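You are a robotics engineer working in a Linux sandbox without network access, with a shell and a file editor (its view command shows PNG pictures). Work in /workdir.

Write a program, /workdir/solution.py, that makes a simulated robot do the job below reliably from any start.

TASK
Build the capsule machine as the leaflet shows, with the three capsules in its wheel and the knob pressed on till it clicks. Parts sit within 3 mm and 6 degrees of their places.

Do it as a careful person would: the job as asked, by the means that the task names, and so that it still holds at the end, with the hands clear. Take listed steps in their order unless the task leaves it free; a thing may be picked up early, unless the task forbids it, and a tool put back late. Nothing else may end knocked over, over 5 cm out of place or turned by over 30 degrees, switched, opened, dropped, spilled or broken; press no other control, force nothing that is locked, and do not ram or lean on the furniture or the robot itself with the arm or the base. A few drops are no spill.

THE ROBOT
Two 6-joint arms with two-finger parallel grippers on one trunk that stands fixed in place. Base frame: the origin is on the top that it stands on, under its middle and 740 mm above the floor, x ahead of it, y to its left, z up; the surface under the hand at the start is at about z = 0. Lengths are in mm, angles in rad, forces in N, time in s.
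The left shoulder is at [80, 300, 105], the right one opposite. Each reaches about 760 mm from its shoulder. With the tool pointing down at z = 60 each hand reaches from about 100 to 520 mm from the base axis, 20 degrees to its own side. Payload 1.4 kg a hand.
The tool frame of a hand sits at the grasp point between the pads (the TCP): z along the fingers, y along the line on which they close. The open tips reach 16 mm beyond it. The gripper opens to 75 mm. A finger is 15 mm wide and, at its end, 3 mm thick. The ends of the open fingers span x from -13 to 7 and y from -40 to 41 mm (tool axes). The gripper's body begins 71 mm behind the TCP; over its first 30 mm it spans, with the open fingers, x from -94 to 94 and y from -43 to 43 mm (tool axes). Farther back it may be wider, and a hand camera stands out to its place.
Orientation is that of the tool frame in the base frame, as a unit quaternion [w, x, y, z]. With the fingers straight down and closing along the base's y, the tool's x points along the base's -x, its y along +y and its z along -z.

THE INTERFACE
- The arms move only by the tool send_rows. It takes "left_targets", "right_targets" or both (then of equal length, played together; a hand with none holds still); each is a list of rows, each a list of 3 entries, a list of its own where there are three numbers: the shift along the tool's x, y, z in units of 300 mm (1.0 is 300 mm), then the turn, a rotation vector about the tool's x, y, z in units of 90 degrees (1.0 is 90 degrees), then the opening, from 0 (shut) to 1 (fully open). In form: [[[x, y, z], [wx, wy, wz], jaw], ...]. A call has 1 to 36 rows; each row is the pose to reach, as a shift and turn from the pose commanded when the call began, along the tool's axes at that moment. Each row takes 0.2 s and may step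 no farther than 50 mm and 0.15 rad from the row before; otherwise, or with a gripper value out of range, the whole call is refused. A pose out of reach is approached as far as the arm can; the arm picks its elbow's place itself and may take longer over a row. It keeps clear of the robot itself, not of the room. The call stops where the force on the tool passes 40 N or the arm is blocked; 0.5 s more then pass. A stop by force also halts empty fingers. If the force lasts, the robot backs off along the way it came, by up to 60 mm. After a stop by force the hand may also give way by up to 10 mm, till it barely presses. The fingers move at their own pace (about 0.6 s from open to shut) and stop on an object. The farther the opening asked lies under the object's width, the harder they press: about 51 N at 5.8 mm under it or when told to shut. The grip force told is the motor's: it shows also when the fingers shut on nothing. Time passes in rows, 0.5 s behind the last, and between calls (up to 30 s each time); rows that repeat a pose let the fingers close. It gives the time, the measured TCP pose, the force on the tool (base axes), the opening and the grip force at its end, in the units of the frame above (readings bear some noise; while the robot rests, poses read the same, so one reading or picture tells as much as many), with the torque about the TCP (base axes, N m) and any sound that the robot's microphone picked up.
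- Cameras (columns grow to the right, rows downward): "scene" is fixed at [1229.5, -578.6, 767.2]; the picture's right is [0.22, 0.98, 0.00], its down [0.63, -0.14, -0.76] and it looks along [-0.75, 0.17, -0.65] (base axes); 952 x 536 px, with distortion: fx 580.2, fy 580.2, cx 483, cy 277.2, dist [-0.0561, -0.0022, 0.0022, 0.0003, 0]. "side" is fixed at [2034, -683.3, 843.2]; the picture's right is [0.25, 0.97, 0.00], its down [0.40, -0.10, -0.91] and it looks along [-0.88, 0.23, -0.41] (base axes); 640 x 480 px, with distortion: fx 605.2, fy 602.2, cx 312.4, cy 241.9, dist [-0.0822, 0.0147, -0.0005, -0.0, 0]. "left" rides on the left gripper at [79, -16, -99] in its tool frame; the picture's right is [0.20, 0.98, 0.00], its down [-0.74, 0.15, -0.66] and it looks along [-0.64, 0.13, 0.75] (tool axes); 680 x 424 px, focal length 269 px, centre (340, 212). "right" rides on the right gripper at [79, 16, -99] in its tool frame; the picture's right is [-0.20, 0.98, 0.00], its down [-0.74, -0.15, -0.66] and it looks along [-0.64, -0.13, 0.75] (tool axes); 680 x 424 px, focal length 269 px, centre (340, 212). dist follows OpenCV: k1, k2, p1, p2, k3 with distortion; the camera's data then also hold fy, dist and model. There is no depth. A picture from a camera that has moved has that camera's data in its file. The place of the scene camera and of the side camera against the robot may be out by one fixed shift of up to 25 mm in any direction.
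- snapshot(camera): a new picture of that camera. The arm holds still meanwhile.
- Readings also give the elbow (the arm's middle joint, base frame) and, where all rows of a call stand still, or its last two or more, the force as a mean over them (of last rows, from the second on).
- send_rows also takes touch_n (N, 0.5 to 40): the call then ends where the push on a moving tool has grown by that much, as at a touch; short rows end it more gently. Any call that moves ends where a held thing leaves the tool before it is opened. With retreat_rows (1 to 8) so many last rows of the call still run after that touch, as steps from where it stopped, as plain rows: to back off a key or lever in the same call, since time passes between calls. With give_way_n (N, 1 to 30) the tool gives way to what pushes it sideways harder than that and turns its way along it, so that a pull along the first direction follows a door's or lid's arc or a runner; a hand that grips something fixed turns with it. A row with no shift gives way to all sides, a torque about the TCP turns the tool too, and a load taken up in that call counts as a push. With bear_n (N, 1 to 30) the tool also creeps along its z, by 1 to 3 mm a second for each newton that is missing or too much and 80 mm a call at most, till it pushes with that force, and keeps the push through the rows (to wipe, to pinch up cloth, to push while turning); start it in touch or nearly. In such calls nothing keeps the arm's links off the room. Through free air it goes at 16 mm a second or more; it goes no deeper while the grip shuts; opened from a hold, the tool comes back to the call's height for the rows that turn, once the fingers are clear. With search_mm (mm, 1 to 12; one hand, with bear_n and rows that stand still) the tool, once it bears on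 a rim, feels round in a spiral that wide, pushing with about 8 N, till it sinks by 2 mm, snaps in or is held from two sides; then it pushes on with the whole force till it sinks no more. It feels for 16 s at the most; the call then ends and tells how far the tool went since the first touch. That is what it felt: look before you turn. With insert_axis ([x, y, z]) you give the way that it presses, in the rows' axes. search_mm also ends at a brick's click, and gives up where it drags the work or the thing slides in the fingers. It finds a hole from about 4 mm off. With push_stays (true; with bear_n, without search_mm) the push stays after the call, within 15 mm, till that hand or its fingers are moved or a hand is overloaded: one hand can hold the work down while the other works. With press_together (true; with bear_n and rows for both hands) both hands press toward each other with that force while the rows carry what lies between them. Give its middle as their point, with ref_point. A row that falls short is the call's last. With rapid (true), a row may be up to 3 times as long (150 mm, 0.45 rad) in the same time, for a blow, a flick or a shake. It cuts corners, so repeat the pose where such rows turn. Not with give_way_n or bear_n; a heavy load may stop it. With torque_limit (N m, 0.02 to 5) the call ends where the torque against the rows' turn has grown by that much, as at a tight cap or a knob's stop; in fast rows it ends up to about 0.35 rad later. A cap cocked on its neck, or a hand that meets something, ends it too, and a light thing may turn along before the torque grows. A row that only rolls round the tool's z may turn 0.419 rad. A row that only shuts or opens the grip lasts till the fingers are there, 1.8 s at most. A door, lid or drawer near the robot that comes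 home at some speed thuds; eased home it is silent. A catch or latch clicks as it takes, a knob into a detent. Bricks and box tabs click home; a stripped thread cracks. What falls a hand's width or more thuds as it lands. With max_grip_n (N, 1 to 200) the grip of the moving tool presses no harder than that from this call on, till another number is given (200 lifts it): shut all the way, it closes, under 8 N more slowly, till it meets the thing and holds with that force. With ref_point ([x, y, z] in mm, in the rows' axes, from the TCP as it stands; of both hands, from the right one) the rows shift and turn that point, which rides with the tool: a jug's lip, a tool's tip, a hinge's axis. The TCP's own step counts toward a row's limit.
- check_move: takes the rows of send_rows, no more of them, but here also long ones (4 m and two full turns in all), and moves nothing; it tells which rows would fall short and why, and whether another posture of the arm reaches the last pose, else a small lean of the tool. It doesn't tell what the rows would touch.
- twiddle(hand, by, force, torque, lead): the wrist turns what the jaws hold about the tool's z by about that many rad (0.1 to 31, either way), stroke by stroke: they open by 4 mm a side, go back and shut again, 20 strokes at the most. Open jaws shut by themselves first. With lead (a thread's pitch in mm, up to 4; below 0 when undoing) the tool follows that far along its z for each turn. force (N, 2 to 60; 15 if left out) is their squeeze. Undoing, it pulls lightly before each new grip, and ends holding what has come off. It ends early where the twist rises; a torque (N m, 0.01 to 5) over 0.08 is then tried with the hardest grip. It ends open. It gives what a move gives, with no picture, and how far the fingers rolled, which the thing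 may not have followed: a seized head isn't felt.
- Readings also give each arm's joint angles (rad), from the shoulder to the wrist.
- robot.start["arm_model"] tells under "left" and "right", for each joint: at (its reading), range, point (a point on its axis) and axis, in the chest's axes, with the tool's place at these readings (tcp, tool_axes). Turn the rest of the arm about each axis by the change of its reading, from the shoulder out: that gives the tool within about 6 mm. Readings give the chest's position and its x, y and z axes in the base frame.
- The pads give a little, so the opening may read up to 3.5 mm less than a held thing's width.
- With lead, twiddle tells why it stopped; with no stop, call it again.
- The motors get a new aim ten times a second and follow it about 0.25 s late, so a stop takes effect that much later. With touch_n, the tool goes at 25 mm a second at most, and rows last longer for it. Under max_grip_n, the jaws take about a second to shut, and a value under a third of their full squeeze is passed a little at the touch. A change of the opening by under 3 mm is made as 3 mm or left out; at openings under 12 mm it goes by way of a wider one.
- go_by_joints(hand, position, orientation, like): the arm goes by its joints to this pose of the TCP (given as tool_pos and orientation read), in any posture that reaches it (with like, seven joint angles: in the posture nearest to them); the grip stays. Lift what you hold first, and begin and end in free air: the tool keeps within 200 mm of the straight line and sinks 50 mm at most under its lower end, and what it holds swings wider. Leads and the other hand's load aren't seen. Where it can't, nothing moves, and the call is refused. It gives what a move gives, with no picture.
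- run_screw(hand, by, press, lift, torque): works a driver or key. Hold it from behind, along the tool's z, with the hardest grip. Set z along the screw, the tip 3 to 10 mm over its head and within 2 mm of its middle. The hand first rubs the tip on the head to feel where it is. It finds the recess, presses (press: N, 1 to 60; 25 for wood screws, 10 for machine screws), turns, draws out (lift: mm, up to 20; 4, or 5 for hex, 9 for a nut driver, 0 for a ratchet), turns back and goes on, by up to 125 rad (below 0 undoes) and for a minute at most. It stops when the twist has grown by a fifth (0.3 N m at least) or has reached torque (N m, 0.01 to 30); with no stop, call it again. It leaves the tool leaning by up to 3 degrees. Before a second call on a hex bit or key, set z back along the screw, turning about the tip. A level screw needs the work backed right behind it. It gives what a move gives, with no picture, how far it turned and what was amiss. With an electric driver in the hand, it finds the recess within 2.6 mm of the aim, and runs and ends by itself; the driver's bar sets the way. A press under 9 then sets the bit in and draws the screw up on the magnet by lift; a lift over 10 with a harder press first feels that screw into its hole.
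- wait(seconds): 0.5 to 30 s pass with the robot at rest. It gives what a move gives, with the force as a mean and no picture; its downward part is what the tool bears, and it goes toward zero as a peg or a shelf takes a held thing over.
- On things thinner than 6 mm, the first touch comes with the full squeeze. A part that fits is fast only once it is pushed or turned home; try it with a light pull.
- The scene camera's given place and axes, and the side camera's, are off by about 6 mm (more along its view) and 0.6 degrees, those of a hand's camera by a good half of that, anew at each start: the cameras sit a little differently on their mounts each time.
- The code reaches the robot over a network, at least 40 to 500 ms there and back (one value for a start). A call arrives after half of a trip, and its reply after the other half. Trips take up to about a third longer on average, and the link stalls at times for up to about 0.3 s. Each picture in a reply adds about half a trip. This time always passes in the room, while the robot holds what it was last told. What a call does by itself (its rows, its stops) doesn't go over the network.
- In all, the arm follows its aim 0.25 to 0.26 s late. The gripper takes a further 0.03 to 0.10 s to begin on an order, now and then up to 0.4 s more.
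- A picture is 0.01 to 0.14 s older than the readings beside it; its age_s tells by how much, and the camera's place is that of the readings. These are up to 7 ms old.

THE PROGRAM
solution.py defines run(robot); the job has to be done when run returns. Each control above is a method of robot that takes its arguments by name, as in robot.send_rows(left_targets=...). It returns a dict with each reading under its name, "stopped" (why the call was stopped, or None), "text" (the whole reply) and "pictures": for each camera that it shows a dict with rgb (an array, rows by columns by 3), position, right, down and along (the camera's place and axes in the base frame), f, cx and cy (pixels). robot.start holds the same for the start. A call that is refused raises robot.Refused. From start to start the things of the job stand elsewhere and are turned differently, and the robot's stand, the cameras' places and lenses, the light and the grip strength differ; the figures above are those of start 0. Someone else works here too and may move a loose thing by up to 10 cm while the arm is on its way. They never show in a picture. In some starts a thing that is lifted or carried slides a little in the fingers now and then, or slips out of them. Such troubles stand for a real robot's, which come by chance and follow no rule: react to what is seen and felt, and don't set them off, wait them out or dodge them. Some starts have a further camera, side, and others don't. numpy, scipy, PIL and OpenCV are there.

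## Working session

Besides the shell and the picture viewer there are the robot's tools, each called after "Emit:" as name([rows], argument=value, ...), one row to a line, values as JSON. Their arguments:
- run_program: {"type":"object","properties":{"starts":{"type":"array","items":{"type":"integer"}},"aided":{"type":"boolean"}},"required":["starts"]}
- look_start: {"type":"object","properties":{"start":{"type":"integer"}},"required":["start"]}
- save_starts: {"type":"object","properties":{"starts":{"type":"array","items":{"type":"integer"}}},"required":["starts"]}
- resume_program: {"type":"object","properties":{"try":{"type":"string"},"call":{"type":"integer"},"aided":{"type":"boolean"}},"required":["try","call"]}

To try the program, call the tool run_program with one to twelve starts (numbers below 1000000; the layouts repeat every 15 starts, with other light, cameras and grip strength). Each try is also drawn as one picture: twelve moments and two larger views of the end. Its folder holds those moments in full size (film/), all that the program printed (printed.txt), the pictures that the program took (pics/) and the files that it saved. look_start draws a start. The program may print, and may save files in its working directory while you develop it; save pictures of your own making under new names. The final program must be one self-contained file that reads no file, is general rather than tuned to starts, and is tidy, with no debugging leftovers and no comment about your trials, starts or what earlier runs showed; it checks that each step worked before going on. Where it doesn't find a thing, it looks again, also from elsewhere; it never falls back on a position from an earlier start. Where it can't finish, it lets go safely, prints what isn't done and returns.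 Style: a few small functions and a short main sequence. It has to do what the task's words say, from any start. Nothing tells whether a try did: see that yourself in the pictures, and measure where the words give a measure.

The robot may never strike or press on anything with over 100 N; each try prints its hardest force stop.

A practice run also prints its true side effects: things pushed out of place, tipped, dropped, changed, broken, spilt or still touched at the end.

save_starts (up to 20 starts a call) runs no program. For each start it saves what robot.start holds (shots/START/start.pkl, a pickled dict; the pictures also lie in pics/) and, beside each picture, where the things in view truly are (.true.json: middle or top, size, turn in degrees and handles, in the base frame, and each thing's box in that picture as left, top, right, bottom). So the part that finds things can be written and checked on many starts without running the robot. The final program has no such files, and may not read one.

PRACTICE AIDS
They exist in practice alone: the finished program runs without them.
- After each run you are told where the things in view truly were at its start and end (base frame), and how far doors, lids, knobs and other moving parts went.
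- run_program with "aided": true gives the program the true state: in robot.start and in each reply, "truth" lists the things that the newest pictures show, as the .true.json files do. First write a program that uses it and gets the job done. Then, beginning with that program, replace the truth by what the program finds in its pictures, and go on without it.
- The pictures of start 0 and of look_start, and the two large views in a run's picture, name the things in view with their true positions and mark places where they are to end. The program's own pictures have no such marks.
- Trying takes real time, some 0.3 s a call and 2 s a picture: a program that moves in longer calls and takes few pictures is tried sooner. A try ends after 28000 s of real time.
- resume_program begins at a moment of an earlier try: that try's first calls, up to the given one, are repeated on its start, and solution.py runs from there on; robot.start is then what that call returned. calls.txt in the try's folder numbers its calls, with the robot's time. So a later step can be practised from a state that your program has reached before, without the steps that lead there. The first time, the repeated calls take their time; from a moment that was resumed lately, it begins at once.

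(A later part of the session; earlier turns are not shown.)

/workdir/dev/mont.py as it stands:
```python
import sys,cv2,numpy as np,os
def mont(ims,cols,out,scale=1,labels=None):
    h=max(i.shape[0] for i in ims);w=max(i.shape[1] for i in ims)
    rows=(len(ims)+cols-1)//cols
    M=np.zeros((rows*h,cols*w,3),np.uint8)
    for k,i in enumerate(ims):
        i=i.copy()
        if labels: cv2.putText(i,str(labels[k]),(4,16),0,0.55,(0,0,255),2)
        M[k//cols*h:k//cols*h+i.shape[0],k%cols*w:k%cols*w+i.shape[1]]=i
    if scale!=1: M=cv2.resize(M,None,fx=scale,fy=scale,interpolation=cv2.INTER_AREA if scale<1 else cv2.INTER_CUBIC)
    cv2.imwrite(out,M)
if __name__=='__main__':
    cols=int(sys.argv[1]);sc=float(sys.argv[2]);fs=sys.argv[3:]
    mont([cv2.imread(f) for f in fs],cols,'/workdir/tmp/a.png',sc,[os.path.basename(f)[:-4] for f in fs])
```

Emit:
run_program(starts=[210,211,212,214,215,216,217,218,219,220])

```text
start 210: the program ran to its end; ended at 1958 s after 1355 calls; force stops 0; side effects: none; picture: runs/039_start210/film.png
truly, at the start (base frame, mm): machine housing middle [387.0, -268.0, 54.0], turned 128.0 degrees; capsule ramp middle [225.0, 69.0, 20.0], turned 54.0 degrees; catch cup middle [462.0, -70.0, 14.0], turned 179.0 degrees; deck plate middle [480.0, -472.0, 14.0], turned 147.0 degrees; dosing wheel middle [656.0, -582.0, 59.0], turned -69.0 degrees; prize capsule middle [792.0, -395.0, 15.0], turned -92.0 degrees; prize capsule middle [710.0, -485.0, 15.0], turned -36.0 degrees; prize capsule middle [793.0, -553.0, 15.0], turned 169.0 degrees; grooved post middle [133.0, -150.0, 47.0], turned 100.0 degrees; window pane middle [337.0, -57.0, 52.0], turned 134.0 degrees; grooved post middle [141.0, 37.0, 47.0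], turned 122.0 degrees; window pane middle [301.0, -92.0, 52.0], turned 134.0 degrees; grooved post middle [62.0, -103.0, 47.0], turned 127.0 degrees; window pane middle [266.0, -127.0, 52.0], turned 134.0 degrees; grooved post middle [216.0, -16.0, 47.0], turned 140.0 degrees; window pane middle [230.0, -161.0, 52.0], turned 134.0 degrees
truly, at the end (base frame, mm): machine housing middle [387.0, -268.0, 54.0], turned 128.0 degrees; capsule ramp middle [399.0, -259.0, 30.0], turned 129.0 degrees; catch cup middle [448.0, -221.0, 20.0], turned 128.0 degrees; deck plate middle [364.0, -286.0, 86.0], turned 128.0 degrees; dosing wheel middle [364.0, -287.0, 139.0], turned -51.0 degrees; prize capsule middle [344.0, -318.0, 95.0], turned -78.0 degrees; prize capsule middle [333.0, -267.0, 95.0], turned -76.0 degrees; prize capsule middle [385.0, -312.0, 95.0], turned -148.0 degrees; grooved post middle [375.0, -191.0, 127.0], turned 128.0 degrees; window pane middle [418.0, -245.0, 122.0], turned 128.0 degrees; grooved post middle [353.0, -382.0, 127.0], turned -52.0 degrees; window pane middle [311.0, -329.0, 122.0], turned 128.0 degrees; grooved post middle [269.0, -276.0, 127.0], turned 39.0 degrees; window pane middle [322.0, -232.0, 122.0], turned -142.0 degrees; grooved post middle [460.0, -298.0, 127.0], turned 128.0 degrees; window pane middle [406.0, -339.0, 122.0], turned -142.0 degrees
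The capsule machine is built.

start 211: the program ran to its end; ended at 2001 s after 1295 calls; force stops 0; side effects: none; picture: runs/039_start211/film.png
truly, at the start (base frame, mm): machine housing middle [354.0, -309.0, 54.0], turned -48.0 degrees; capsule ramp middle [519.0, -171.0, 20.0], turned 91.0 degrees; catch cup middle [354.0, -2.0, 14.0], turned -57.0 degrees; deck plate middle [491.0, -435.0, 14.0], turned 137.0 degrees; dosing wheel middle [617.0, -591.0, 59.0], turned 167.0 degrees; prize capsule middle [705.0, -500.0, 15.0], turned -63.0 degrees; prize capsule middle [775.0, -555.0, 15.0], turned -97.0 degrees; prize capsule middle [759.0, -465.0, 15.0], turned 114.0 degrees; grooved post middle [239.0, 66.0, 47.0], turned 145.0 degrees; window pane middle [259.0, -117.0, 52.0], turned 144.0 degrees; grooved post middle [134.0, 56.0, 47.0], turned 135.0 degrees; window pane middle [229.0, -157.0, 52.0], turned 144.0 degrees; grooved post middle [66.0, -135.0, 47.0], turned 117.0 degrees; window pane middle [199.0, -197.0, 52.0], turned 144.0 degrees; grooved post middle [-7.0, -126.0, 47.0], turned 132.0 degrees; window pane middle [169.0, -238.0, 52.0], turned 144.0 degrees
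truly, at the end (base frame, mm): machine housing middle [354.0, -309.0, 54.0], turned -48.0 degrees; capsule ramp middle [344.0, -319.0, 30.0], turned -48.0 degrees; catch cup middle [297.0, -360.0, 20.0], turned -48.0 degrees; deck plate middle [377.0, -290.0, 86.0], turned -48.0 degrees; dosing wheel middle [377.0, -291.0, 139.0], turned -139.0 degrees; prize capsule middle [400.0, -316.0, 95.0], turned -13.0 degrees; prize capsule middle [401.0, -267.0, 95.0], turned -34.0 degrees; prize capsule middle [351.0, -266.0, 95.0], turned 65.0 degrees; grooved post middle [281.0, -284.0, 127.0], turned 131.0 degrees; window pane middle [422.0, -340.0, 122.0], turned -139.0 degrees; grooved post middle [382.0, -193.0, 127.0], turned 42.0 degrees; window pane middle [428.0, -245.0, 122.0], turned 132.0 degrees; grooved post middle [371.0, -385.0, 127.0], turned 43.0 degrees; window pane middle [331.0, -239.0, 122.0], turned -138.0 degrees; grooved post middle [473.0, -295.0, 127.0], turned 132.0 degrees; window pane middle [326.0, -335.0, 122.0], turned 132.0 degrees
The capsule machine is built.

start 212: the program ran to its end; ended at 2004 s after 1262 calls; force stops 0; side effects: none; picture: runs/039_start212/film.png
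truly, at the start (base frame, mm): machine housing middle [386.0, -255.0, 54.0], turned 133.0 degrees; capsule ramp middle [307.0, -19.0, 20.0], turned 142.0 degrees; catch cup middle [273.0, 64.0, 14.0], turned -92.0 degrees; deck plate middle [492.0, -480.0, 14.0], turned 49.0 degrees; dosing wheel middle [685.0, -668.0, 59.0], turned 43.0 degrees; prize capsule middle [700.0, -503.0, 15.0], turned 178.0 degrees; prize capsule middle [764.0, -571.0, 15.0], turned -140.0 degrees; prize capsule middle [764.0, -398.0, 15.0], turned -149.0 degrees; grooved post middle [203.0, 6.0, 47.0], turned 119.0 degrees; window pane middle [279.0, -95.0, 52.0], turned 135.0 degrees; grooved post middle [74.0, -118.0, 47.0], turned 147.0 degrees; window pane middle [244.0, -131.0, 52.0], turned 135.0 degrees; grooved post middle [151.0, -27.0, 47.0], turned 127.0 degrees; window pane middle [209.0, -166.0, 52.0], turned 135.0 degrees; grooved post middle [33.0, -181.0, 47.0], turned 124.0 degrees; window pane middle [173.0, -202.0, 52.0], turned 135.0 degrees
truly, at the end (base frame, mm): machine housing middle [386.0, -255.0, 54.0], turned 133.0 degrees; capsule ramp middle [397.0, -246.0, 30.0], turned 133.0 degrees; catch cup middle [443.0, -203.0, 20.0], turned 133.0 degrees; deck plate middle [364.0, -275.0, 86.0], turned 133.0 degrees; dosing wheel middle [364.0, -276.0, 139.0], turned 43.0 degrees; prize capsule middle [336.0, -256.0, 96.0], turned 169.0 degrees; prize capsule middle [339.0, -298.0, 95.0], turned -136.0 degrees; prize capsule middle [386.0, -299.0, 95.0], turned -60.0 degrees; grooved post middle [368.0, -179.0, 127.0], turned 133.0 degrees; window pane middle [415.0, -230.0, 122.0], turned 133.0 degrees; grooved post middle [461.0, -280.0, 127.0], turned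 133.0 degrees; window pane middle [411.0, -325.0, 122.0], turned -138.0 degrees; grooved post middle [268.0, -272.0, 127.0], turned 133.0 degrees; window pane middle [319.0, -225.0, 122.0], turned -138.0 degrees; grooved post middle [360.0, -372.0, 127.0], turned 46.0 degrees; window pane middle [314.0, -322.0, 122.0], turned 133.0 degrees
The capsule machine is built.

start 214: the program ran to its end; ended at 1879 s after 1142 calls; force stops 0; side effects: none; picture: runs/039_start214/film.png
truly, at the start (base frame, mm): machine housing middle [405.0, -261.0, 54.0], turned 136.0 degrees; capsule ramp middle [377.0, -68.0, 20.0], turned -118.0 degrees; catch cup middle [522.0, -142.0, 14.0], turned -155.0 degrees; deck plate middle [488.0, -458.0, 14.0], turned -138.0 degrees; dosing wheel middle [593.0, -649.0, 59.0], turned -160.0 degrees; prize capsule middle [569.0, -191.0, 15.0], turned -135.0 degrees; prize capsule middle [664.0, -486.0, 15.0], turned -143.0 degrees; prize capsule middle [725.0, -429.0, 15.0], turned -152.0 degrees; grooved post middle [278.0, -46.0, 47.0], turned 95.0 degrees; window pane middle [264.0, -127.0, 52.0], turned 143.0 degrees; grooved post middle [96.0, 19.0, 47.0], turned 166.0 degrees; window pane middle [234.0, -166.0, 52.0], turned 143.0 degrees; grooved post middle [157.0, 0.0, 47.0], turned 152.0 degrees; window pane middle [204.0, -206.0, 52.0], turned 143.0 degrees; grooved post middle [110.0, -68.0, 47.0], turned 153.0 degrees; window pane middle [173.0, -246.0, 52.0], turned 143.0 degrees
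truly, at the end (base frame, mm): machine housing middle [404.0, -261.0, 54.0], turned 136.0 degrees; capsule ramp middle [414.0, -251.0, 30.0], turned 136.0 degrees; catch cup middle [457.0, -206.0, 20.0], turned 136.0 degrees; deck plate middle [383.0, -283.0, 86.0], turned 136.0 degrees; dosing wheel middle [383.0, -283.0, 139.0], turned -44.0 degrees; prize capsule middle [353.0, -262.0, 96.0], turned -177.0 degrees; prize capsule middle [361.0, -307.0, 95.0], turned -92.0 degrees; prize capsule middle [407.0, -306.0, 95.0], turned 172.0 degrees; grooved post middle [386.0, -379.0, 127.0], turned 50.0 degrees; window pane middle [432.0, -330.0, 122.0], turned -134.0 degrees; grooved post middle [480.0, -281.0, 127.0], turned -42.0 degrees; window pane middle [430.0, -234.0, 122.0], turned 136.0 degrees; grooved post middle [287.0, -285.0, 127.0], turned 46.0 degrees; window pane middle [335.0, -236.0, 122.0], turned -134.0 degrees; grooved post middle [381.0, -187.0, 127.0], turned 140.0 degrees; window pane middle [336.0, -332.0, 122.0], turned 136.0 degrees
The capsule machine is built.

start 215: the program ran to its end; ended at 1694 s after 1207 calls; force stops 0; side effects: none; picture: runs/039_start215/film.png
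truly, at the start (base frame, mm): machine housing middle [410.0, -244.0, 54.0], turned 129.0 degrees; capsule ramp middle [188.0, 103.0, 20.0], turned -45.0 degrees; catch cup middle [318.0, 1.0, 14.0], turned 124.0 degrees; deck plate middle [517.0, -451.0, 14.0], turned 147.0 degrees; dosing wheel middle [701.0, -627.0, 59.0], turned 106.0 degrees; prize capsule middle [690.0, -461.0, 15.0], turned 32.0 degrees; prize capsule middle [754.0, -491.0, 15.0], turned -168.0 degrees; prize capsule middle [549.0, -613.0, 15.0], turned -13.0 degrees; grooved post middle [149.0, -33.0, 47.0], turned 96.0 degrees; window pane middle [237.0, -106.0, 52.0], turned 137.0 degrees; grooved post middle [124.0, 11.0, 47.0], turned 167.0 degrees; window pane middle [203.0, -142.0, 52.0], turned 137.0 degrees; grooved post middle [51.0, -117.0, 47.0], turned 119.0 degrees; window pane middle [169.0, -179.0, 52.0], turned 137.0 degrees; grooved post middle [79.0, -81.0, 47.0], turned 136.0 degrees; window pane middle [134.0, -215.0, 52.0], turned 137.0 degrees
truly, at the end (base frame, mm): machine housing middle [410.0, -244.0, 54.0], turned 129.0 degrees; capsule ramp middle [421.0, -235.0, 30.0], turned 129.0 degrees; catch cup middle [470.0, -196.0, 20.0], turned 129.0 degrees; deck plate middle [387.0, -264.0, 86.0], turned 129.0 degrees; dosing wheel middle [387.0, -264.0, 139.0], turned 130.0 degrees; prize capsule middle [407.0, -290.0, 95.0], turned -5.0 degrees; prize capsule middle [368.0, -292.0, 94.0], turned -180.0 degrees; prize capsule middle [358.0, -245.0, 95.0], turned -15.0 degrees; grooved post middle [377.0, -359.0, 127.0], turned -54.0 degrees; window pane middle [429.0, -317.0, 122.0], turned -141.0 degrees; grooved post middle [397.0, -168.0, 127.0], turned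 127.0 degrees; window pane middle [343.0, -211.0, 122.0], turned -141.0 degrees; grooved post middle [291.0, -254.0, 127.0], turned 129.0 degrees; window pane middle [334.0, -306.0, 122.0], turned 130.0 degrees; grooved post middle [483.0, -273.0, 127.0], turned 129.0 degrees; window pane middle [440.0, -221.0, 122.0], turned -51.0 degrees
The capsule machine is built.

start 216: the program ran to its end; ended at 1700 s after 1081 calls; force stops 0; side effects: none; picture: runs/039_start216/film.png
truly, at the start (base frame, mm): machine housing middle [408.0, -230.0, 54.0], turned 140.0 degrees; capsule ramp middle [340.0, -41.0, 20.0], turned 151.0 degrees; catch cup middle [207.0, 82.0, 14.0], turned -138.0 degrees; deck plate middle [502.0, -441.0, 14.0], turned 133.0 degrees; dosing wheel middle [648.0, -659.0, 59.0], turned -91.0 degrees; prize capsule middle [729.0, -432.0, 15.0], turned 101.0 degrees; prize capsule middle [463.0, -568.0, 15.0], turned -141.0 degrees; prize capsule middle [549.0, -587.0, 15.0], turned -113.0 degrees; grooved post middle [261.0, -22.0, 47.0], turned 143.0 degrees; window pane middle [253.0, -92.0, 52.0], turned 140.0 degrees; grooved post middle [90.0, 13.0, 47.0], turned 133.0 degrees; window pane middle [221.0, -130.0, 52.0], turned 140.0 degrees; grooved post middle [35.0, -149.0, 47.0], turned 141.0 degrees; window pane middle [188.0, -169.0, 52.0], turned 140.0 degrees; grooved post middle [135.0, 46.0, 47.0], turned 120.0 degrees; window pane middle [156.0, -207.0, 52.0], turned 140.0 degrees
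truly, at the end (base frame, mm): machine housing middle [408.0, -230.0, 54.0], turned 140.0 degrees; capsule ramp middle [418.0, -220.0, 30.0], turned 139.0 degrees; catch cup middle [458.0, -172.0, 20.0], turned 140.0 degrees; deck plate middle [389.0, -253.0, 86.0], turned 140.0 degrees; dosing wheel middle [389.0, -253.0, 139.0], turned -40.0 degrees; prize capsule middle [414.0, -274.0, 95.0], turned 84.0 degrees; prize capsule middle [369.0, -222.0, 95.0], turned -72.0 degrees; prize capsule middle [367.0, -280.0, 95.0], turned -44.0 degrees; grooved post middle [381.0, -157.0, 127.0], turned 140.0 degrees; window pane middle [433.0, -201.0, 122.0], turned 139.0 degrees; grooved post middle [293.0, -261.0, 127.0], turned 49.0 degrees; window pane middle [440.0, -298.0, 122.0], turned -131.0 degrees; grooved post middle [396.0, -349.0, 127.0], turned -37.0 degrees; window pane middle [345.0, -305.0, 122.0], turned 139.0 degrees; grooved post middle [484.0, -245.0, 127.0], turned 52.0 degrees; window pane middle [337.0, -209.0, 122.0], turned -130.0 degrees
The capsule machine is built.

start 217: the program ran to its end; ended at 1845 s after 1284 calls; force stops 0; side effects: none; picture: runs/039_start217/film.png
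truly, at the start (base frame, mm): machine housing middle [383.0, -247.0, 54.0], turned 141.0 degrees; capsule ramp middle [446.0, -63.0, 20.0], turned -118.0 degrees; catch cup middle [524.0, -126.0, 14.0], turned -110.0 degrees; deck plate middle [472.0, -432.0, 14.0], turned 134.0 degrees; dosing wheel middle [623.0, -526.0, 59.0], turned -54.0 degrees; prize capsule middle [688.0, -625.0, 15.0], turned -54.0 degrees; prize capsule middle [717.0, -428.0, 15.0], turned 116.0 degrees; prize capsule middle [772.0, -519.0, 15.0], turned 11.0 degrees; grooved post middle [233.0, 51.0, 47.0], turned 147.0 degrees; window pane middle [249.0, -101.0, 52.0], turned 139.0 degrees; grooved post middle [167.0, -3.0, 47.0], turned 108.0 degrees; window pane middle [216.0, -139.0, 52.0], turned 139.0 degrees; grooved post middle [74.0, -128.0, 47.0], turned 139.0 degrees; window pane middle [184.0, -176.0, 52.0], turned 139.0 degrees; grooved post middle [18.0, -174.0, 47.0], turned 176.0 degrees; window pane middle [151.0, -214.0, 52.0], turned 139.0 degrees
truly, at the end (base frame, mm): machine housing middle [383.0, -247.0, 54.0], turned 141.0 degrees; capsule ramp middle [391.0, -236.0, 30.0], turned 141.0 degrees; catch cup middle [432.0, -188.0, 20.0], turned 141.0 degrees; deck plate middle [363.0, -270.0, 86.0], turned 141.0 degrees; dosing wheel middle [364.0, -271.0, 139.0], turned -40.0 degrees; prize capsule middle [335.0, -290.0, 95.0], turned 82.0 degrees; prize capsule middle [337.0, -249.0, 95.0], turned 75.0 degrees; prize capsule middle [383.0, -303.0, 95.0], turned -8.0 degrees; grooved post middle [268.0, -279.0, 127.0], turned 49.0 degrees; window pane middle [417.0, -313.0, 122.0], turned -130.0 degrees; grooved post middle [355.0, -174.0, 127.0], turned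 51.0 degrees; window pane middle [312.0, -227.0, 122.0], turned -130.0 degrees; grooved post middle [460.0, -261.0, 127.0], turned 51.0 degrees; window pane middle [407.0, -217.0, 122.0], turned 140.0 degrees; grooved post middle [373.0, -366.0, 127.0], turned 51.0 degrees; window pane middle [321.0, -323.0, 122.0], turned -39.0 degrees
The capsule machine is built.

start 218: the program ran to its end; ended at 1611 s after 1175 calls; force stops 0; side effects: none; picture: runs/039_start218/film.png
truly, at the start (base frame, mm): machine housing middle [304.0, -184.0, 54.0], turned 130.0 degrees; capsule ramp middle [424.0, -63.0, 20.0], turned 73.0 degrees; catch cup middle [367.0, 3.0, 14.0], turned -55.0 degrees; deck plate middle [418.0, -381.0, 14.0], turned -29.0 degrees; dosing wheel middle [553.0, -608.0, 59.0], turned 102.0 degrees; prize capsule middle [660.0, -389.0, 15.0], turned -113.0 degrees; prize capsule middle [480.0, -514.0, 15.0], turned -63.0 degrees; prize capsule middle [713.0, -475.0, 15.0], turned -101.0 degrees; grooved post middle [119.0, 96.0, 47.0], turned 163.0 degrees; window pane middle [207.0, -22.0, 52.0], turned 136.0 degrees; grooved post middle [204.0, 111.0, 47.0], turned 146.0 degrees; window pane middle [173.0, -58.0, 52.0], turned 136.0 degrees; grooved post middle [12.0, -147.0, 47.0], turned 172.0 degrees; window pane middle [138.0, -94.0, 52.0], turned 136.0 degrees; grooved post middle [-46.0, -71.0, 47.0], turned 141.0 degrees; window pane middle [103.0, -130.0, 52.0], turned 136.0 degrees
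truly, at the end (base frame, mm): machine housing middle [304.0, -184.0, 54.0], turned 130.0 degrees; capsule ramp middle [315.0, -175.0, 30.0], turned 130.0 degrees; catch cup middle [363.0, -135.0, 20.0], turned 130.0 degrees; deck plate middle [281.0, -204.0, 86.0], turned 130.0 degrees; dosing wheel middle [281.0, -204.0, 139.0], turned 129.0 degrees; prize capsule middle [255.0, -176.0, 95.0], turned -103.0 degrees; prize capsule middle [302.0, -228.0, 95.0], turned -10.0 degrees; prize capsule middle [255.0, -226.0, 95.0], turned -48.0 degrees; grooved post middle [377.0, -212.0, 127.0], turned 130.0 degrees; window pane middle [333.0, -160.0, 122.0], turned 130.0 degrees; grooved post middle [185.0, -194.0, 127.0], turned 130.0 degrees; window pane middle [229.0, -247.0, 122.0], turned -50.0 degrees; grooved post middle [290.0, -107.0, 127.0], turned 130.0 degrees; window pane middle [238.0, -150.0, 122.0], turned 39.0 degrees; grooved post middle [272.0, -299.0, 127.0], turned 130.0 degrees; window pane middle [325.0, -255.0, 122.0], turned 39.0 degrees
The capsule machine is built.

start 219: the program ran to its end; ended at 2733 s after 1544 calls; force stops 0; side effects: none; picture: runs/039_start219/film.png
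truly, at the start (base frame, mm): machine housing middle [308.0, -291.0, 54.0], turned 133.0 degrees; capsule ramp middle [329.0, 29.0, 20.0], turned 14.0 degrees; catch cup middle [455.0, -191.0, 14.0], turned -124.0 degrees; deck plate middle [456.0, -400.0, 14.0], turned 137.0 degrees; dosing wheel middle [666.0, -578.0, 59.0], turned 111.0 degrees; prize capsule middle [650.0, -411.0, 15.0], turned 9.0 degrees; prize capsule middle [727.0, -478.0, 15.0], turned -17.0 degrees; prize capsule middle [758.0, -414.0, 15.0], turned -176.0 degrees; grooved post middle [130.0, -20.0, 47.0], turned 104.0 degrees; window pane middle [263.0, -73.0, 52.0], turned 130.0 degrees; grooved post middle [170.0, 80.0, 47.0], turned 129.0 degrees; window pane middle [224.0, -105.0, 52.0], turned 130.0 degrees; grooved post middle [17.0, -81.0, 47.0], turned 162.0 degrees; window pane middle [186.0, -137.0, 52.0], turned 130.0 degrees; grooved post middle [99.0, 34.0, 47.0], turned 136.0 degrees; window pane middle [148.0, -169.0, 52.0], turned 130.0 degrees
truly, at the end (base frame, mm): machine housing middle [308.0, -291.0, 54.0], turned 133.0 degrees; capsule ramp middle [318.0, -281.0, 30.0], turned 134.0 degrees; catch cup middle [364.0, -239.0, 20.0], turned 134.0 degrees; deck plate middle [286.0, -312.0, 86.0], turned 133.0 degrees; dosing wheel middle [287.0, -312.0, 139.0], turned 134.0 degrees; prize capsule middle [259.0, -336.0, 95.0], turned 36.0 degrees; prize capsule middle [270.0, -278.0, 94.0], turned 128.0 degrees; prize capsule middle [308.0, -336.0, 95.0], turned 159.0 degrees; grooved post middle [284.0, -408.0, 127.0], turned -47.0 degrees; window pane middle [239.0, -262.0, 122.0], turned 44.0 degrees; grooved post middle [190.0, -309.0, 127.0], turned 45.0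 degrees; window pane middle [336.0, -266.0, 122.0], turned 133.0 degrees; grooved post middle [382.0, -315.0, 127.0], turned 133.0 degrees; window pane middle [237.0, -359.0, 122.0], turned -47.0 degrees; grooved post middle [289.0, -216.0, 127.0], turned 43.0 degrees; window pane middle [333.0, -361.0, 122.0], turned 44.0 degrees
The capsule machine is built.

start 220: the program ran to its end; ended at 1795 s after 1143 calls; force stops 0; side effects: none; picture: runs/039_start220/film.png
truly, at the start (base frame, mm): machine housing middle [380.0, -266.0, 54.0], turned 136.0 degrees; capsule ramp middle [227.0, 90.0, 20.0], turned 6.0 degrees; catch cup middle [467.0, -111.0, 14.0], turned -34.0 degrees; deck plate middle [444.0, -470.0, 14.0], turned 126.0 degrees; dosing wheel middle [614.0, -581.0, 59.0], turned -132.0 degrees; prize capsule middle [545.0, -192.0, 15.0], turned -142.0 degrees; prize capsule middle [759.0, -545.0, 15.0], turned -54.0 degrees; prize capsule middle [715.0, -504.0, 15.0], turned -163.0 degrees; grooved post middle [170.0, 4.0, 47.0], turned 121.0 degrees; window pane middle [282.0, -55.0, 52.0], turned 136.0 degrees; grooved post middle [87.0, 10.0, 47.0], turned 160.0 degrees; window pane middle [247.0, -91.0, 52.0], turned 136.0 degrees; grooved post middle [51.0, -98.0, 47.0], turned 127.0 degrees; window pane middle [212.0, -127.0, 52.0], turned 136.0 degrees; grooved post middle [77.0, -147.0, 47.0], turned 147.0 degrees; window pane middle [177.0, -163.0, 52.0], turned 136.0 degrees
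truly, at the end (base frame, mm): machine housing middle [380.0, -266.0, 54.0], turned 136.0 degrees; capsule ramp middle [390.0, -255.0, 30.0], turned 135.0 degrees; catch cup middle [434.0, -212.0, 20.0], turned 136.0 degrees; deck plate middle [359.0, -287.0, 86.0], turned 136.0 degrees; dosing wheel middle [359.0, -288.0, 139.0], turned -136.0 degrees; prize capsule middle [335.0, -312.0, 95.0], turned -97.0 degrees; prize capsule middle [385.0, -305.0, 95.0], turned -13.0 degrees; prize capsule middle [334.0, -263.0, 95.0], turned 162.0 degrees; grooved post middle [360.0, -383.0, 127.0], turned 46.0 degrees; window pane middle [407.0, -335.0, 122.0], turned 45.0 degrees; grooved post middle [455.0, -287.0, 127.0], turned -44.0 degrees; window pane middle [407.0, -239.0, 122.0], turned -45.0 degrees; grooved post middle [263.0, -288.0, 127.0], turned 45.0 degrees; window pane middle [310.0, -241.0, 122.0], turned 45.0 degrees; grooved post middle [358.0, -191.0, 127.0], turned 137.0 degrees; window pane middle [312.0, -336.0, 122.0], turned -44.0 degrees
The capsule machine is built.
```

```bash
cd /workdir && cp solution.py dev/solution_039.py; du -sh runs; ls runs/039_start210 runs/039_start210/film; ls runs/039_start210/pics | tail -5; tail -12 runs/039_start210/calls.txt | cut -c1-200; sed -n '/def runtruth/,$p' dev/lib.py
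```

```text
2.6G	runs
runs/039_start210:
calls.txt
film
film.png
pics
printed.txt
solution.py

runs/039_start210/film:
00_0s.png
01_424s.png
02_646s.png
03_780s.png
04_1069s.png
05_1225s.png
06_1309s.png
07_1470s.png
08_1641s.png
09_1784s.png
10_1868s.png
11_1958s.png
989_left.png
994_right.json
994_right.png
995_left.json
995_left.png
1344 1934.9 s send_rows
1345 1936.2 s send_rows
1346 1937.7 s send_rows
1347 1939.0 s send_rows
1348 1940.6 s send_rows
1349 1941.5 s send_rows
1350 1942.5 s send_rows
1351 1944.0 s send_rows
1352 1944.2 s snapshot
1353 1948.8 s send_rows
1354 1953.5 s send_rows
1355 1958.2 s send_rows
def runtruth(run):
    return load(run.split('start')[1])[1]
def replay(run,upto=None):
    """Scene after the survey, with its views rebuilt."""
    sc=_load('/workdir/runs/%s/survey.pkl'%run)['scene']
    frames=sc.spare[-len(glob.glob('/workdir/runs/%s/v*.pkl'%run)):];sc.spare=sc.spare[:-len(frames)];rgbs=[]
    for n,fr in enumerate(frames,1):
        s0,cam,p=loadview(run,n);v=s0.new_view(cam,p)
        if cam!='scene': s0.fit_fingers(v,s0.arms[cam])
        v.frame=fr;v.n=n;v.rgb=p['rgb'];sc.views.append(v)
    return sc
def known(sc,v): return [(b.shape,b.seen_from(v.frame)) for b in sc.known()]
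def rebuilt(run,n,back=7):
    """State just before view n+1, with the last views rebuilt."""
    d=_load('/workdir/runs/%s/v%03d.pkl'%(run,n+1));sc=d['scene'];fr=d['frames'][-back:];sc.spare=sc.spare[:-len(d['frames'])]
    for k,f in enumerate(fr):
        m=n-len(fr)+1+k;s0,cam,p=loadview(run,m);v=s0.new_view(cam,p)
        if cam!='scene' and not s0.arms[cam].held: s0.fit_fingers(v,s0.arms[cam])
        v.frame,v.n,v.rgb=f,m,p['rgb'];sc.views.append(v)
    return sc
```

View /workdir/runs/039_start219/film.png

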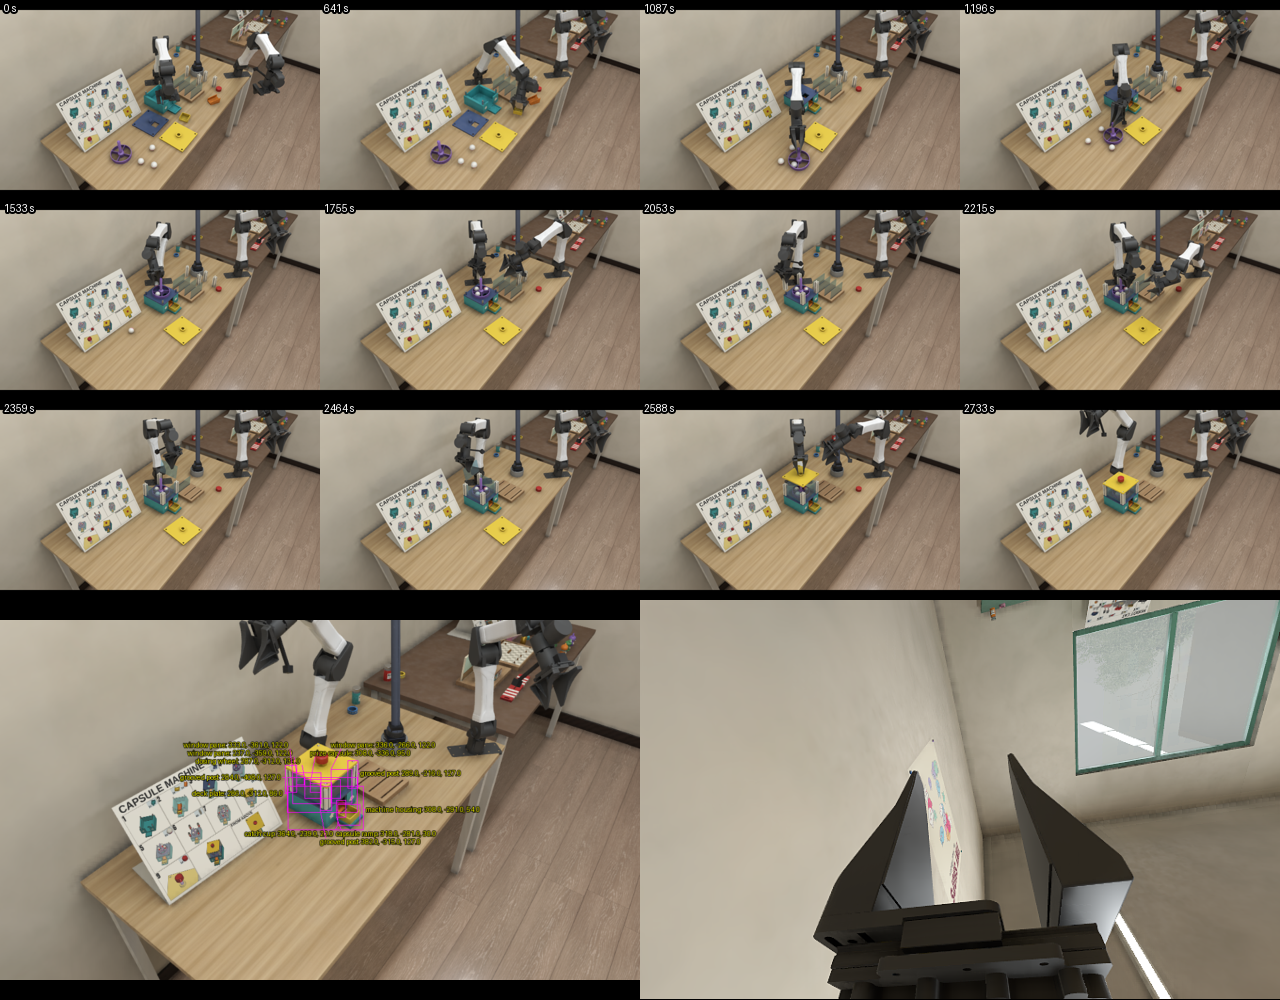

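```bash
cd /workdir && cat > tmp/check.py <<'E'
import numpy as np
# housing, ramp, cup, deck, wheel, 3 capsules, then post, pane alternating (x y z yaw)
D={210:"387 -268 54 128;399 -259 30 129;448 -221 20 128;364 -286 86 128;364 -287 139 -51;344 -318 95 0;333 -267 95 0;385 -312 95 0;375 -191 127 128;418 -245 122 128;353 -382 127 -52;311 -329 122 128;269 -276 127 39;322 -232 122 -142;460 -298 127 128;406 -339 122 -142",
211:"354 -309 54 -48;344 -319 30 -48;297 -360 20 -48;377 -290 86 -48;377 -291 139 -139;400 -316 95 0;401 -267 95 0;351 -266 95 0;281 -284 127 131;422 -340 122 -139;382 -193 127 42;428 -245 122 132;371 -385 127 43;331 -239 122 -138;473 -295 127 132;326 -335 122 132",
212:"386 -255 54 133;397 -246 30 133;443 -203 20 133;364 -275 86 133;364 -276 139 43;336 -256 96 0;339 -298 95 0;386 -299 95 0;368 -179 127 133;415 -230 122 133;461 -280 127 133;411 -325 122 -138;268 -272 127 133;319 -225 122 -138;360 -372 127 46;314 -322 122 133",
214:"404 -261 54 136;414 -251 30 136;457 -206 20 136;383 -283 86 136;383 -283 139 -44;353 -262 96 0;361 -307 95 0;407 -306 95 0;386 -379 127 50;432 -330 122 -134;480 -281 127 -42;430 -234 122 136;287 -285 127 46;335 -236 122 -134;381 -187 127 140;336 -332 122 136",
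215:"410 -244 54 129;421 -235 30 129;470 -196 20 129;387 -264 86 129;387 -264 139 130;407 -290 95 0;368 -292 94 0;358 -245 95 0;377 -359 127 -54;429 -317 122 -141;397 -168 127 127;343 -211 122 -141;291 -254 127 129;334 -306 122 130;483 -273 127 129;440 -221 122 -51",
216:"408 -230 54 140;418 -220 30 139;458 -172 20 140;389 -253 86 140;389 -253 139 -40;414 -274 95 0;369 -222 95 0;367 -280 95 0;381 -157 127 140;433 -201 122 139;293 -261 127 49;440 -298 122 -131;396 -349 127 -37;345 -305 122 139;484 -245 127 52;337 -209 122 -130",
217:"383 -247 54 141;391 -236 30 141;432 -188 20 141;363 -270 86 141;364 -271 139 -40;335 -290 95 0;337 -249 95 0;383 -303 95 0;268 -279 127 49;417 -313 122 -130;355 -174 127 51;312 -227 122 -130;460 -261 127 51;407 -217 122 140;373 -366 127 51;321 -323 122 -39",
218:"304 -184 54 130;315 -175 30 130;363 -135 20 130;281 -204 86 130;281 -204 139 129;255 -176 95 0;302 -228 95 0;255 -226 95 0;377 -212 127 130;333 -160 122 130;185 -194 127 130;229 -247 122 -50;290 -107 127 130;238 -150 122 39;272 -299 127 130;325 -255 122 39",
219:"308 -291 54 133;318 -281 30 134;364 -239 20 134;286 -312 86 133;287 -312 139 134;259 -336 95 0;270 -278 94 0;308 -336 95 0;284 -408 127 -47;239 -262 122 44;190 -309 127 45;336 -266 122 133;382 -315 127 133;237 -359 122 -47;289 -216 127 43;333 -361 122 44",
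220:"380 -266 54 136;390 -255 30 135;434 -212 20 136;359 -287 86 136;359 -288 139 -136;335 -312 95 0;385 -305 95 0;334 -263 95 0;360 -383 127 46;407 -335 122 45;455 -287 127 -44;407 -239 122 -45;263 -288 127 45;310 -241 122 45;358 -191 127 137;312 -336 122 -44"}
W=lambda a,p:abs((a+p/2)%p-p/2)
for s,t in D.items():
    A=np.array([[float(v) for v in r.split()] for r in t.split(';')]);a=np.radians(A[0,3])
    R=np.array([[np.cos(a),-np.sin(a)],[np.sin(a),np.cos(a)]]);L=(A[:,:2]-A[0,:2])@R-[0,30];y=A[:,3]-A[0,3]
    def e(idx,places,p):
        d=np.linalg.norm(L[idx][:,None]-np.array(places),axis=2);assert len(set(d.argmin(1)))==len(idx)
        return '%.1fmm/%d°'%(d.min(1).max(),W(y[idx],p).max() if p else 0)
    print(s,'ramp',e([1],[(0,-44.7)],360),'cup',e([2],[(0,-107)],360),'deck',e([3],[(0,0)],360),'wheel',e([4],[(0,0)],90),
      'posts',e([8,10,12,14],[(68,68),(68,-68),(-68,68),(-68,-68)],90),'panes',e([9,11,13,15],[(68,0),(0,-68),(-68,0),(0,68)],90),
      'capsules',L[5:8].round().astype(int).tolist())
E
python tmp/check.py; python - <<'E'
import cv2,glob,numpy as np,re
rows=[]
for s in (210,211,212,214,215,216,217,218,219,220):
    fs=sorted(glob.glob(f'/workdir/runs/039_start{s}/pics/*_left.png'),key=lambda f:int(re.findall(r'(\d+)_left',f)[0]))
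    im=cv2.imread(fs[-1])[0:400,140:540];im=cv2.resize(im,(320,320));cv2.putText(im,str(s),(4,20),0,.7,(0,0,255),2);rows.append(im)
cv2.imwrite('/workdir/tmp/a.png',np.vstack([np.hstack(rows[:5]),np.hstack(rows[5:])]))
E
```

```text
210 ramp 0.4mm/1° cup 0.5mm/0° deck 0.8mm/0° wheel 0.8mm/1° posts 1.7mm/1° panes 1.4mm/0° capsules [[-13, 35], [34, 12], [-33, -1]]
211 ramp 0.9mm/0° cup 0.6mm/0° deck 1.3mm/0° wheel 2.2mm/1° posts 1.2mm/1° panes 2.0mm/1° capsules [[36, 0], [0, 33], [-34, -3]]
212 ramp 1.1mm/0° cup 0.9mm/0° deck 0.5mm/0° wheel 0.5mm/0° posts 1.4mm/3° panes 1.5mm/1° capsules [[33, 7], [1, 34], [-32, 0]]
214 ramp 0.6mm/0° cup 0.6mm/0° deck 0.4mm/0° wheel 0.4mm/0° posts 1.2mm/4° panes 1.0mm/0° capsules [[36, 6], [-1, 33], [-33, 0]]
215 ramp 0.5mm/0° cup 0.5mm/0° deck 1.2mm/0° wheel 1.2mm/1° posts 1.2mm/3° panes 1.4mm/1° capsules [[-34, 1], [-11, 33], [32, 11]]
216 ramp 1.4mm/1° cup 1.1mm/0° deck 0.3mm/0° wheel 0.3mm/0° posts 1.1mm/3° panes 1.5mm/1° capsules [[-33, 0], [35, -11], [-1, 35]]
217 ramp 1.3mm/0° cup 1.0mm/0° deck 1.2mm/0° wheel 0.7mm/1° posts 1.4mm/2° panes 0.9mm/1° capsules [[10, 34], [34, 1], [-35, 14]]
218 ramp 0.5mm/0° cup 0.5mm/0° deck 0.7mm/0° wheel 0.7mm/1° posts 0.9mm/0° panes 1.4mm/1° capsules [[38, 2], [-32, 0], [-1, 35]]
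219 ramp 0.8mm/1° cup 0.6mm/1° deck 0.5mm/0° wheel 1.1mm/1° posts 1.4mm/2° panes 1.3mm/1° capsules [[1, 37], [35, -11], [-33, 1]]
220 ramp 0.5mm/1° cup 1.5mm/0° deck 0.6mm/0° wheel 0.4mm/2° posts 1.3mm/1° panes 1.1mm/1° capsules [[0, 34], [-31, -5], [35, 0]]
```

View /workdir/tmp/a.png

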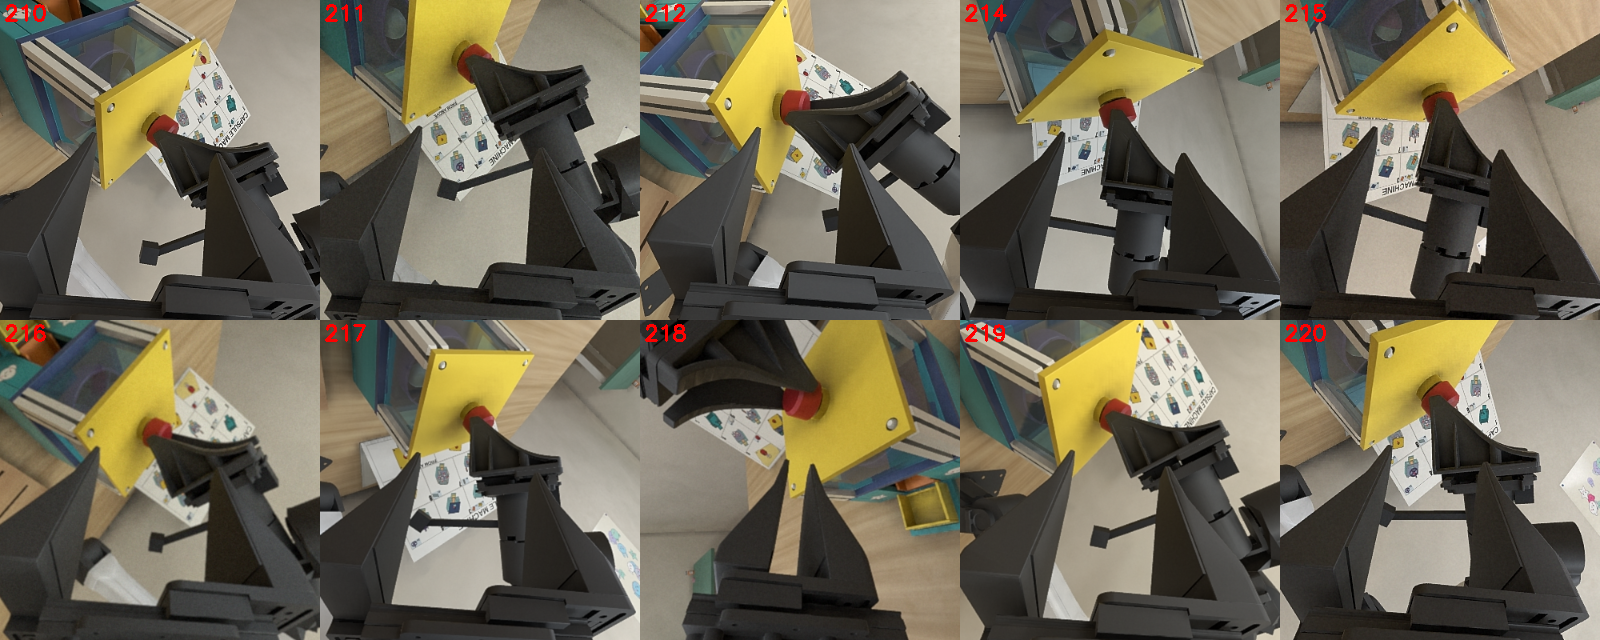

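```bash
cd /workdir && for s in 210 211 212 214 215 216 217 218 219 220; do echo -n "$s: "; awk '{c[$4]++} END{for(k in c) printf "%s %d; ",k,c[k]; print ""}' runs/039_start$s/calls.txt; done; grep -v "send_rows$\|snapshot$" runs/039_start*/calls.txt | grep -v ":[12] " | head -20; python - <<'E'
import glob,re
fs=sorted(glob.glob('/workdir/runs/039_start219/pics/*.png'),key=lambda f:int(re.findall(r'/(\d+)_[a-z]+.png',f)[0]))
T={int(l.split()[0]):float(l.split()[1]) for l in open('/workdir/runs/039_start219/calls.txt') if l[0].isdigit()}
print(' '.join('%s%s@%d'%(n,c[0],T.get(int(n),0)) for n,c in (re.findall(r'/(\d+)_([a-z]+).png',f)[0] for f in fs[:110])))
E
```

```text
210: send_rows 957; snapshot 396; go_by_joints 2; 
211: send_rows 912; snapshot 378; go_by_joints 5; 
212: send_rows 890; snapshot 367; go_by_joints 5; 
214: send_rows 813; snapshot 326; go_by_joints 3; 
215: send_rows 844; snapshot 361; go_by_joints 2; 
216: send_rows 759; snapshot 320; go_by_joints 2; 
217: send_rows 922; snapshot 360; go_by_joints 2; 
218: send_rows 820; snapshot 353; go_by_joints 2; 
219: send_rows 1081; snapshot 458; go_by_joints 5; 
220: send_rows 801; snapshot 340; go_by_joints 2; 
runs/039_start211/calls.txt:136 239.5 s go_by_joints
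runs/039_start211/calls.txt:229 399.0 s go_by_joints
runs/039_start211/calls.txt:853 1360.0 s go_by_joints
runs/039_start212/calls.txt:153 272.1 s go_by_joints
runs/039_start212/calls.txt:625 1006.8 s go_by_joints
runs/039_start212/calls.txt:1202 1896.3 s go_by_joints
runs/039_start214/calls.txt:203 354.4 s go_by_joints
runs/039_start219/calls.txt:178 334.8 s go_by_joints
runs/039_start219/calls.txt:845 1447.3 s go_by_joints
runs/039_start219/calls.txt:910 1578.3 s go_by_joints
000s@0 000l@0 000r@0 000s@0 006s@16 011r@31 014r@43 017r@56 024l@76 027l@91 030l@101 034s@105 035s@107 041r@114 045r@121 047r@126 054r@135 059r@142 062r@147 065r@150 079r@173 085r@181 086s@184 092r@194 094r@196 096r@199 098r@202 106r@213 109s@216 110s@217 111r@218 112s@220 114r@222 115s@223 125r@237 126s@237 128r@240 129s@241 135r@250 136s@250 144r@263 145s@263 147r@271 148s@271 157r@299 158s@301 163r@311 164s@313 166r@315 169r@318 173r@324 180s@338 186r@354 188r@359 191r@367 195r@374 199r@379 209s@402 210s@402 213r@407 219r@414 221r@416 223r@419 226r@424 230r@429 233s@432 236s@435 237r@437 238l@438 243r@444 244l@446 256r@461 257l@462 259r@465 260l@466 263r@469 264l@471 268r@475 269l@477 273r@482 275l@486 285r@498 286l@499 288r@501 289l@503 291r@506 292l@507 296r@512 297l@515 307r@526 308l@527 310r@530 311l@531 313r@534 314l@536 326r@552 327l@552 329r@555 330l@557 333r@561 334l@562 337r@567 338l@568 348r@581 349l@582 351r@585 352l@587 359r@599 360l@601 371r@624
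```

```bash
cd /workdir && cat > dev/pm.py <<'E'
import cv2,glob,sys,numpy as np
run,cols,sc=sys.argv[1],int(sys.argv[2]),float(sys.argv[3]);I=[]
for n in sys.argv[4:]:
    f=glob.glob('/workdir/runs/%s/pics/%03d_*.png'%(run,int(n)))[0];im=cv2.resize(cv2.imread(f),(int(680*sc),int(424*sc)),interpolation=cv2.INTER_AREA);cv2.putText(im,n,(4,18),0,.6,(0,0,255),2);I.append(im)
I+=[I[0]*0]*(-len(I)%cols)
cv2.imwrite('/workdir/tmp/a.png',np.vstack([np.hstack(I[i:i+cols]) for i in range(0,len(I),cols)]))
E
python dev/pm.py 039_start219 4 0.55 62 65 79 85 98 106 114 125 135 144 157 173 195 199 213 230 244 257 264 275 289 311 334 360
```

```text
(no output)
```

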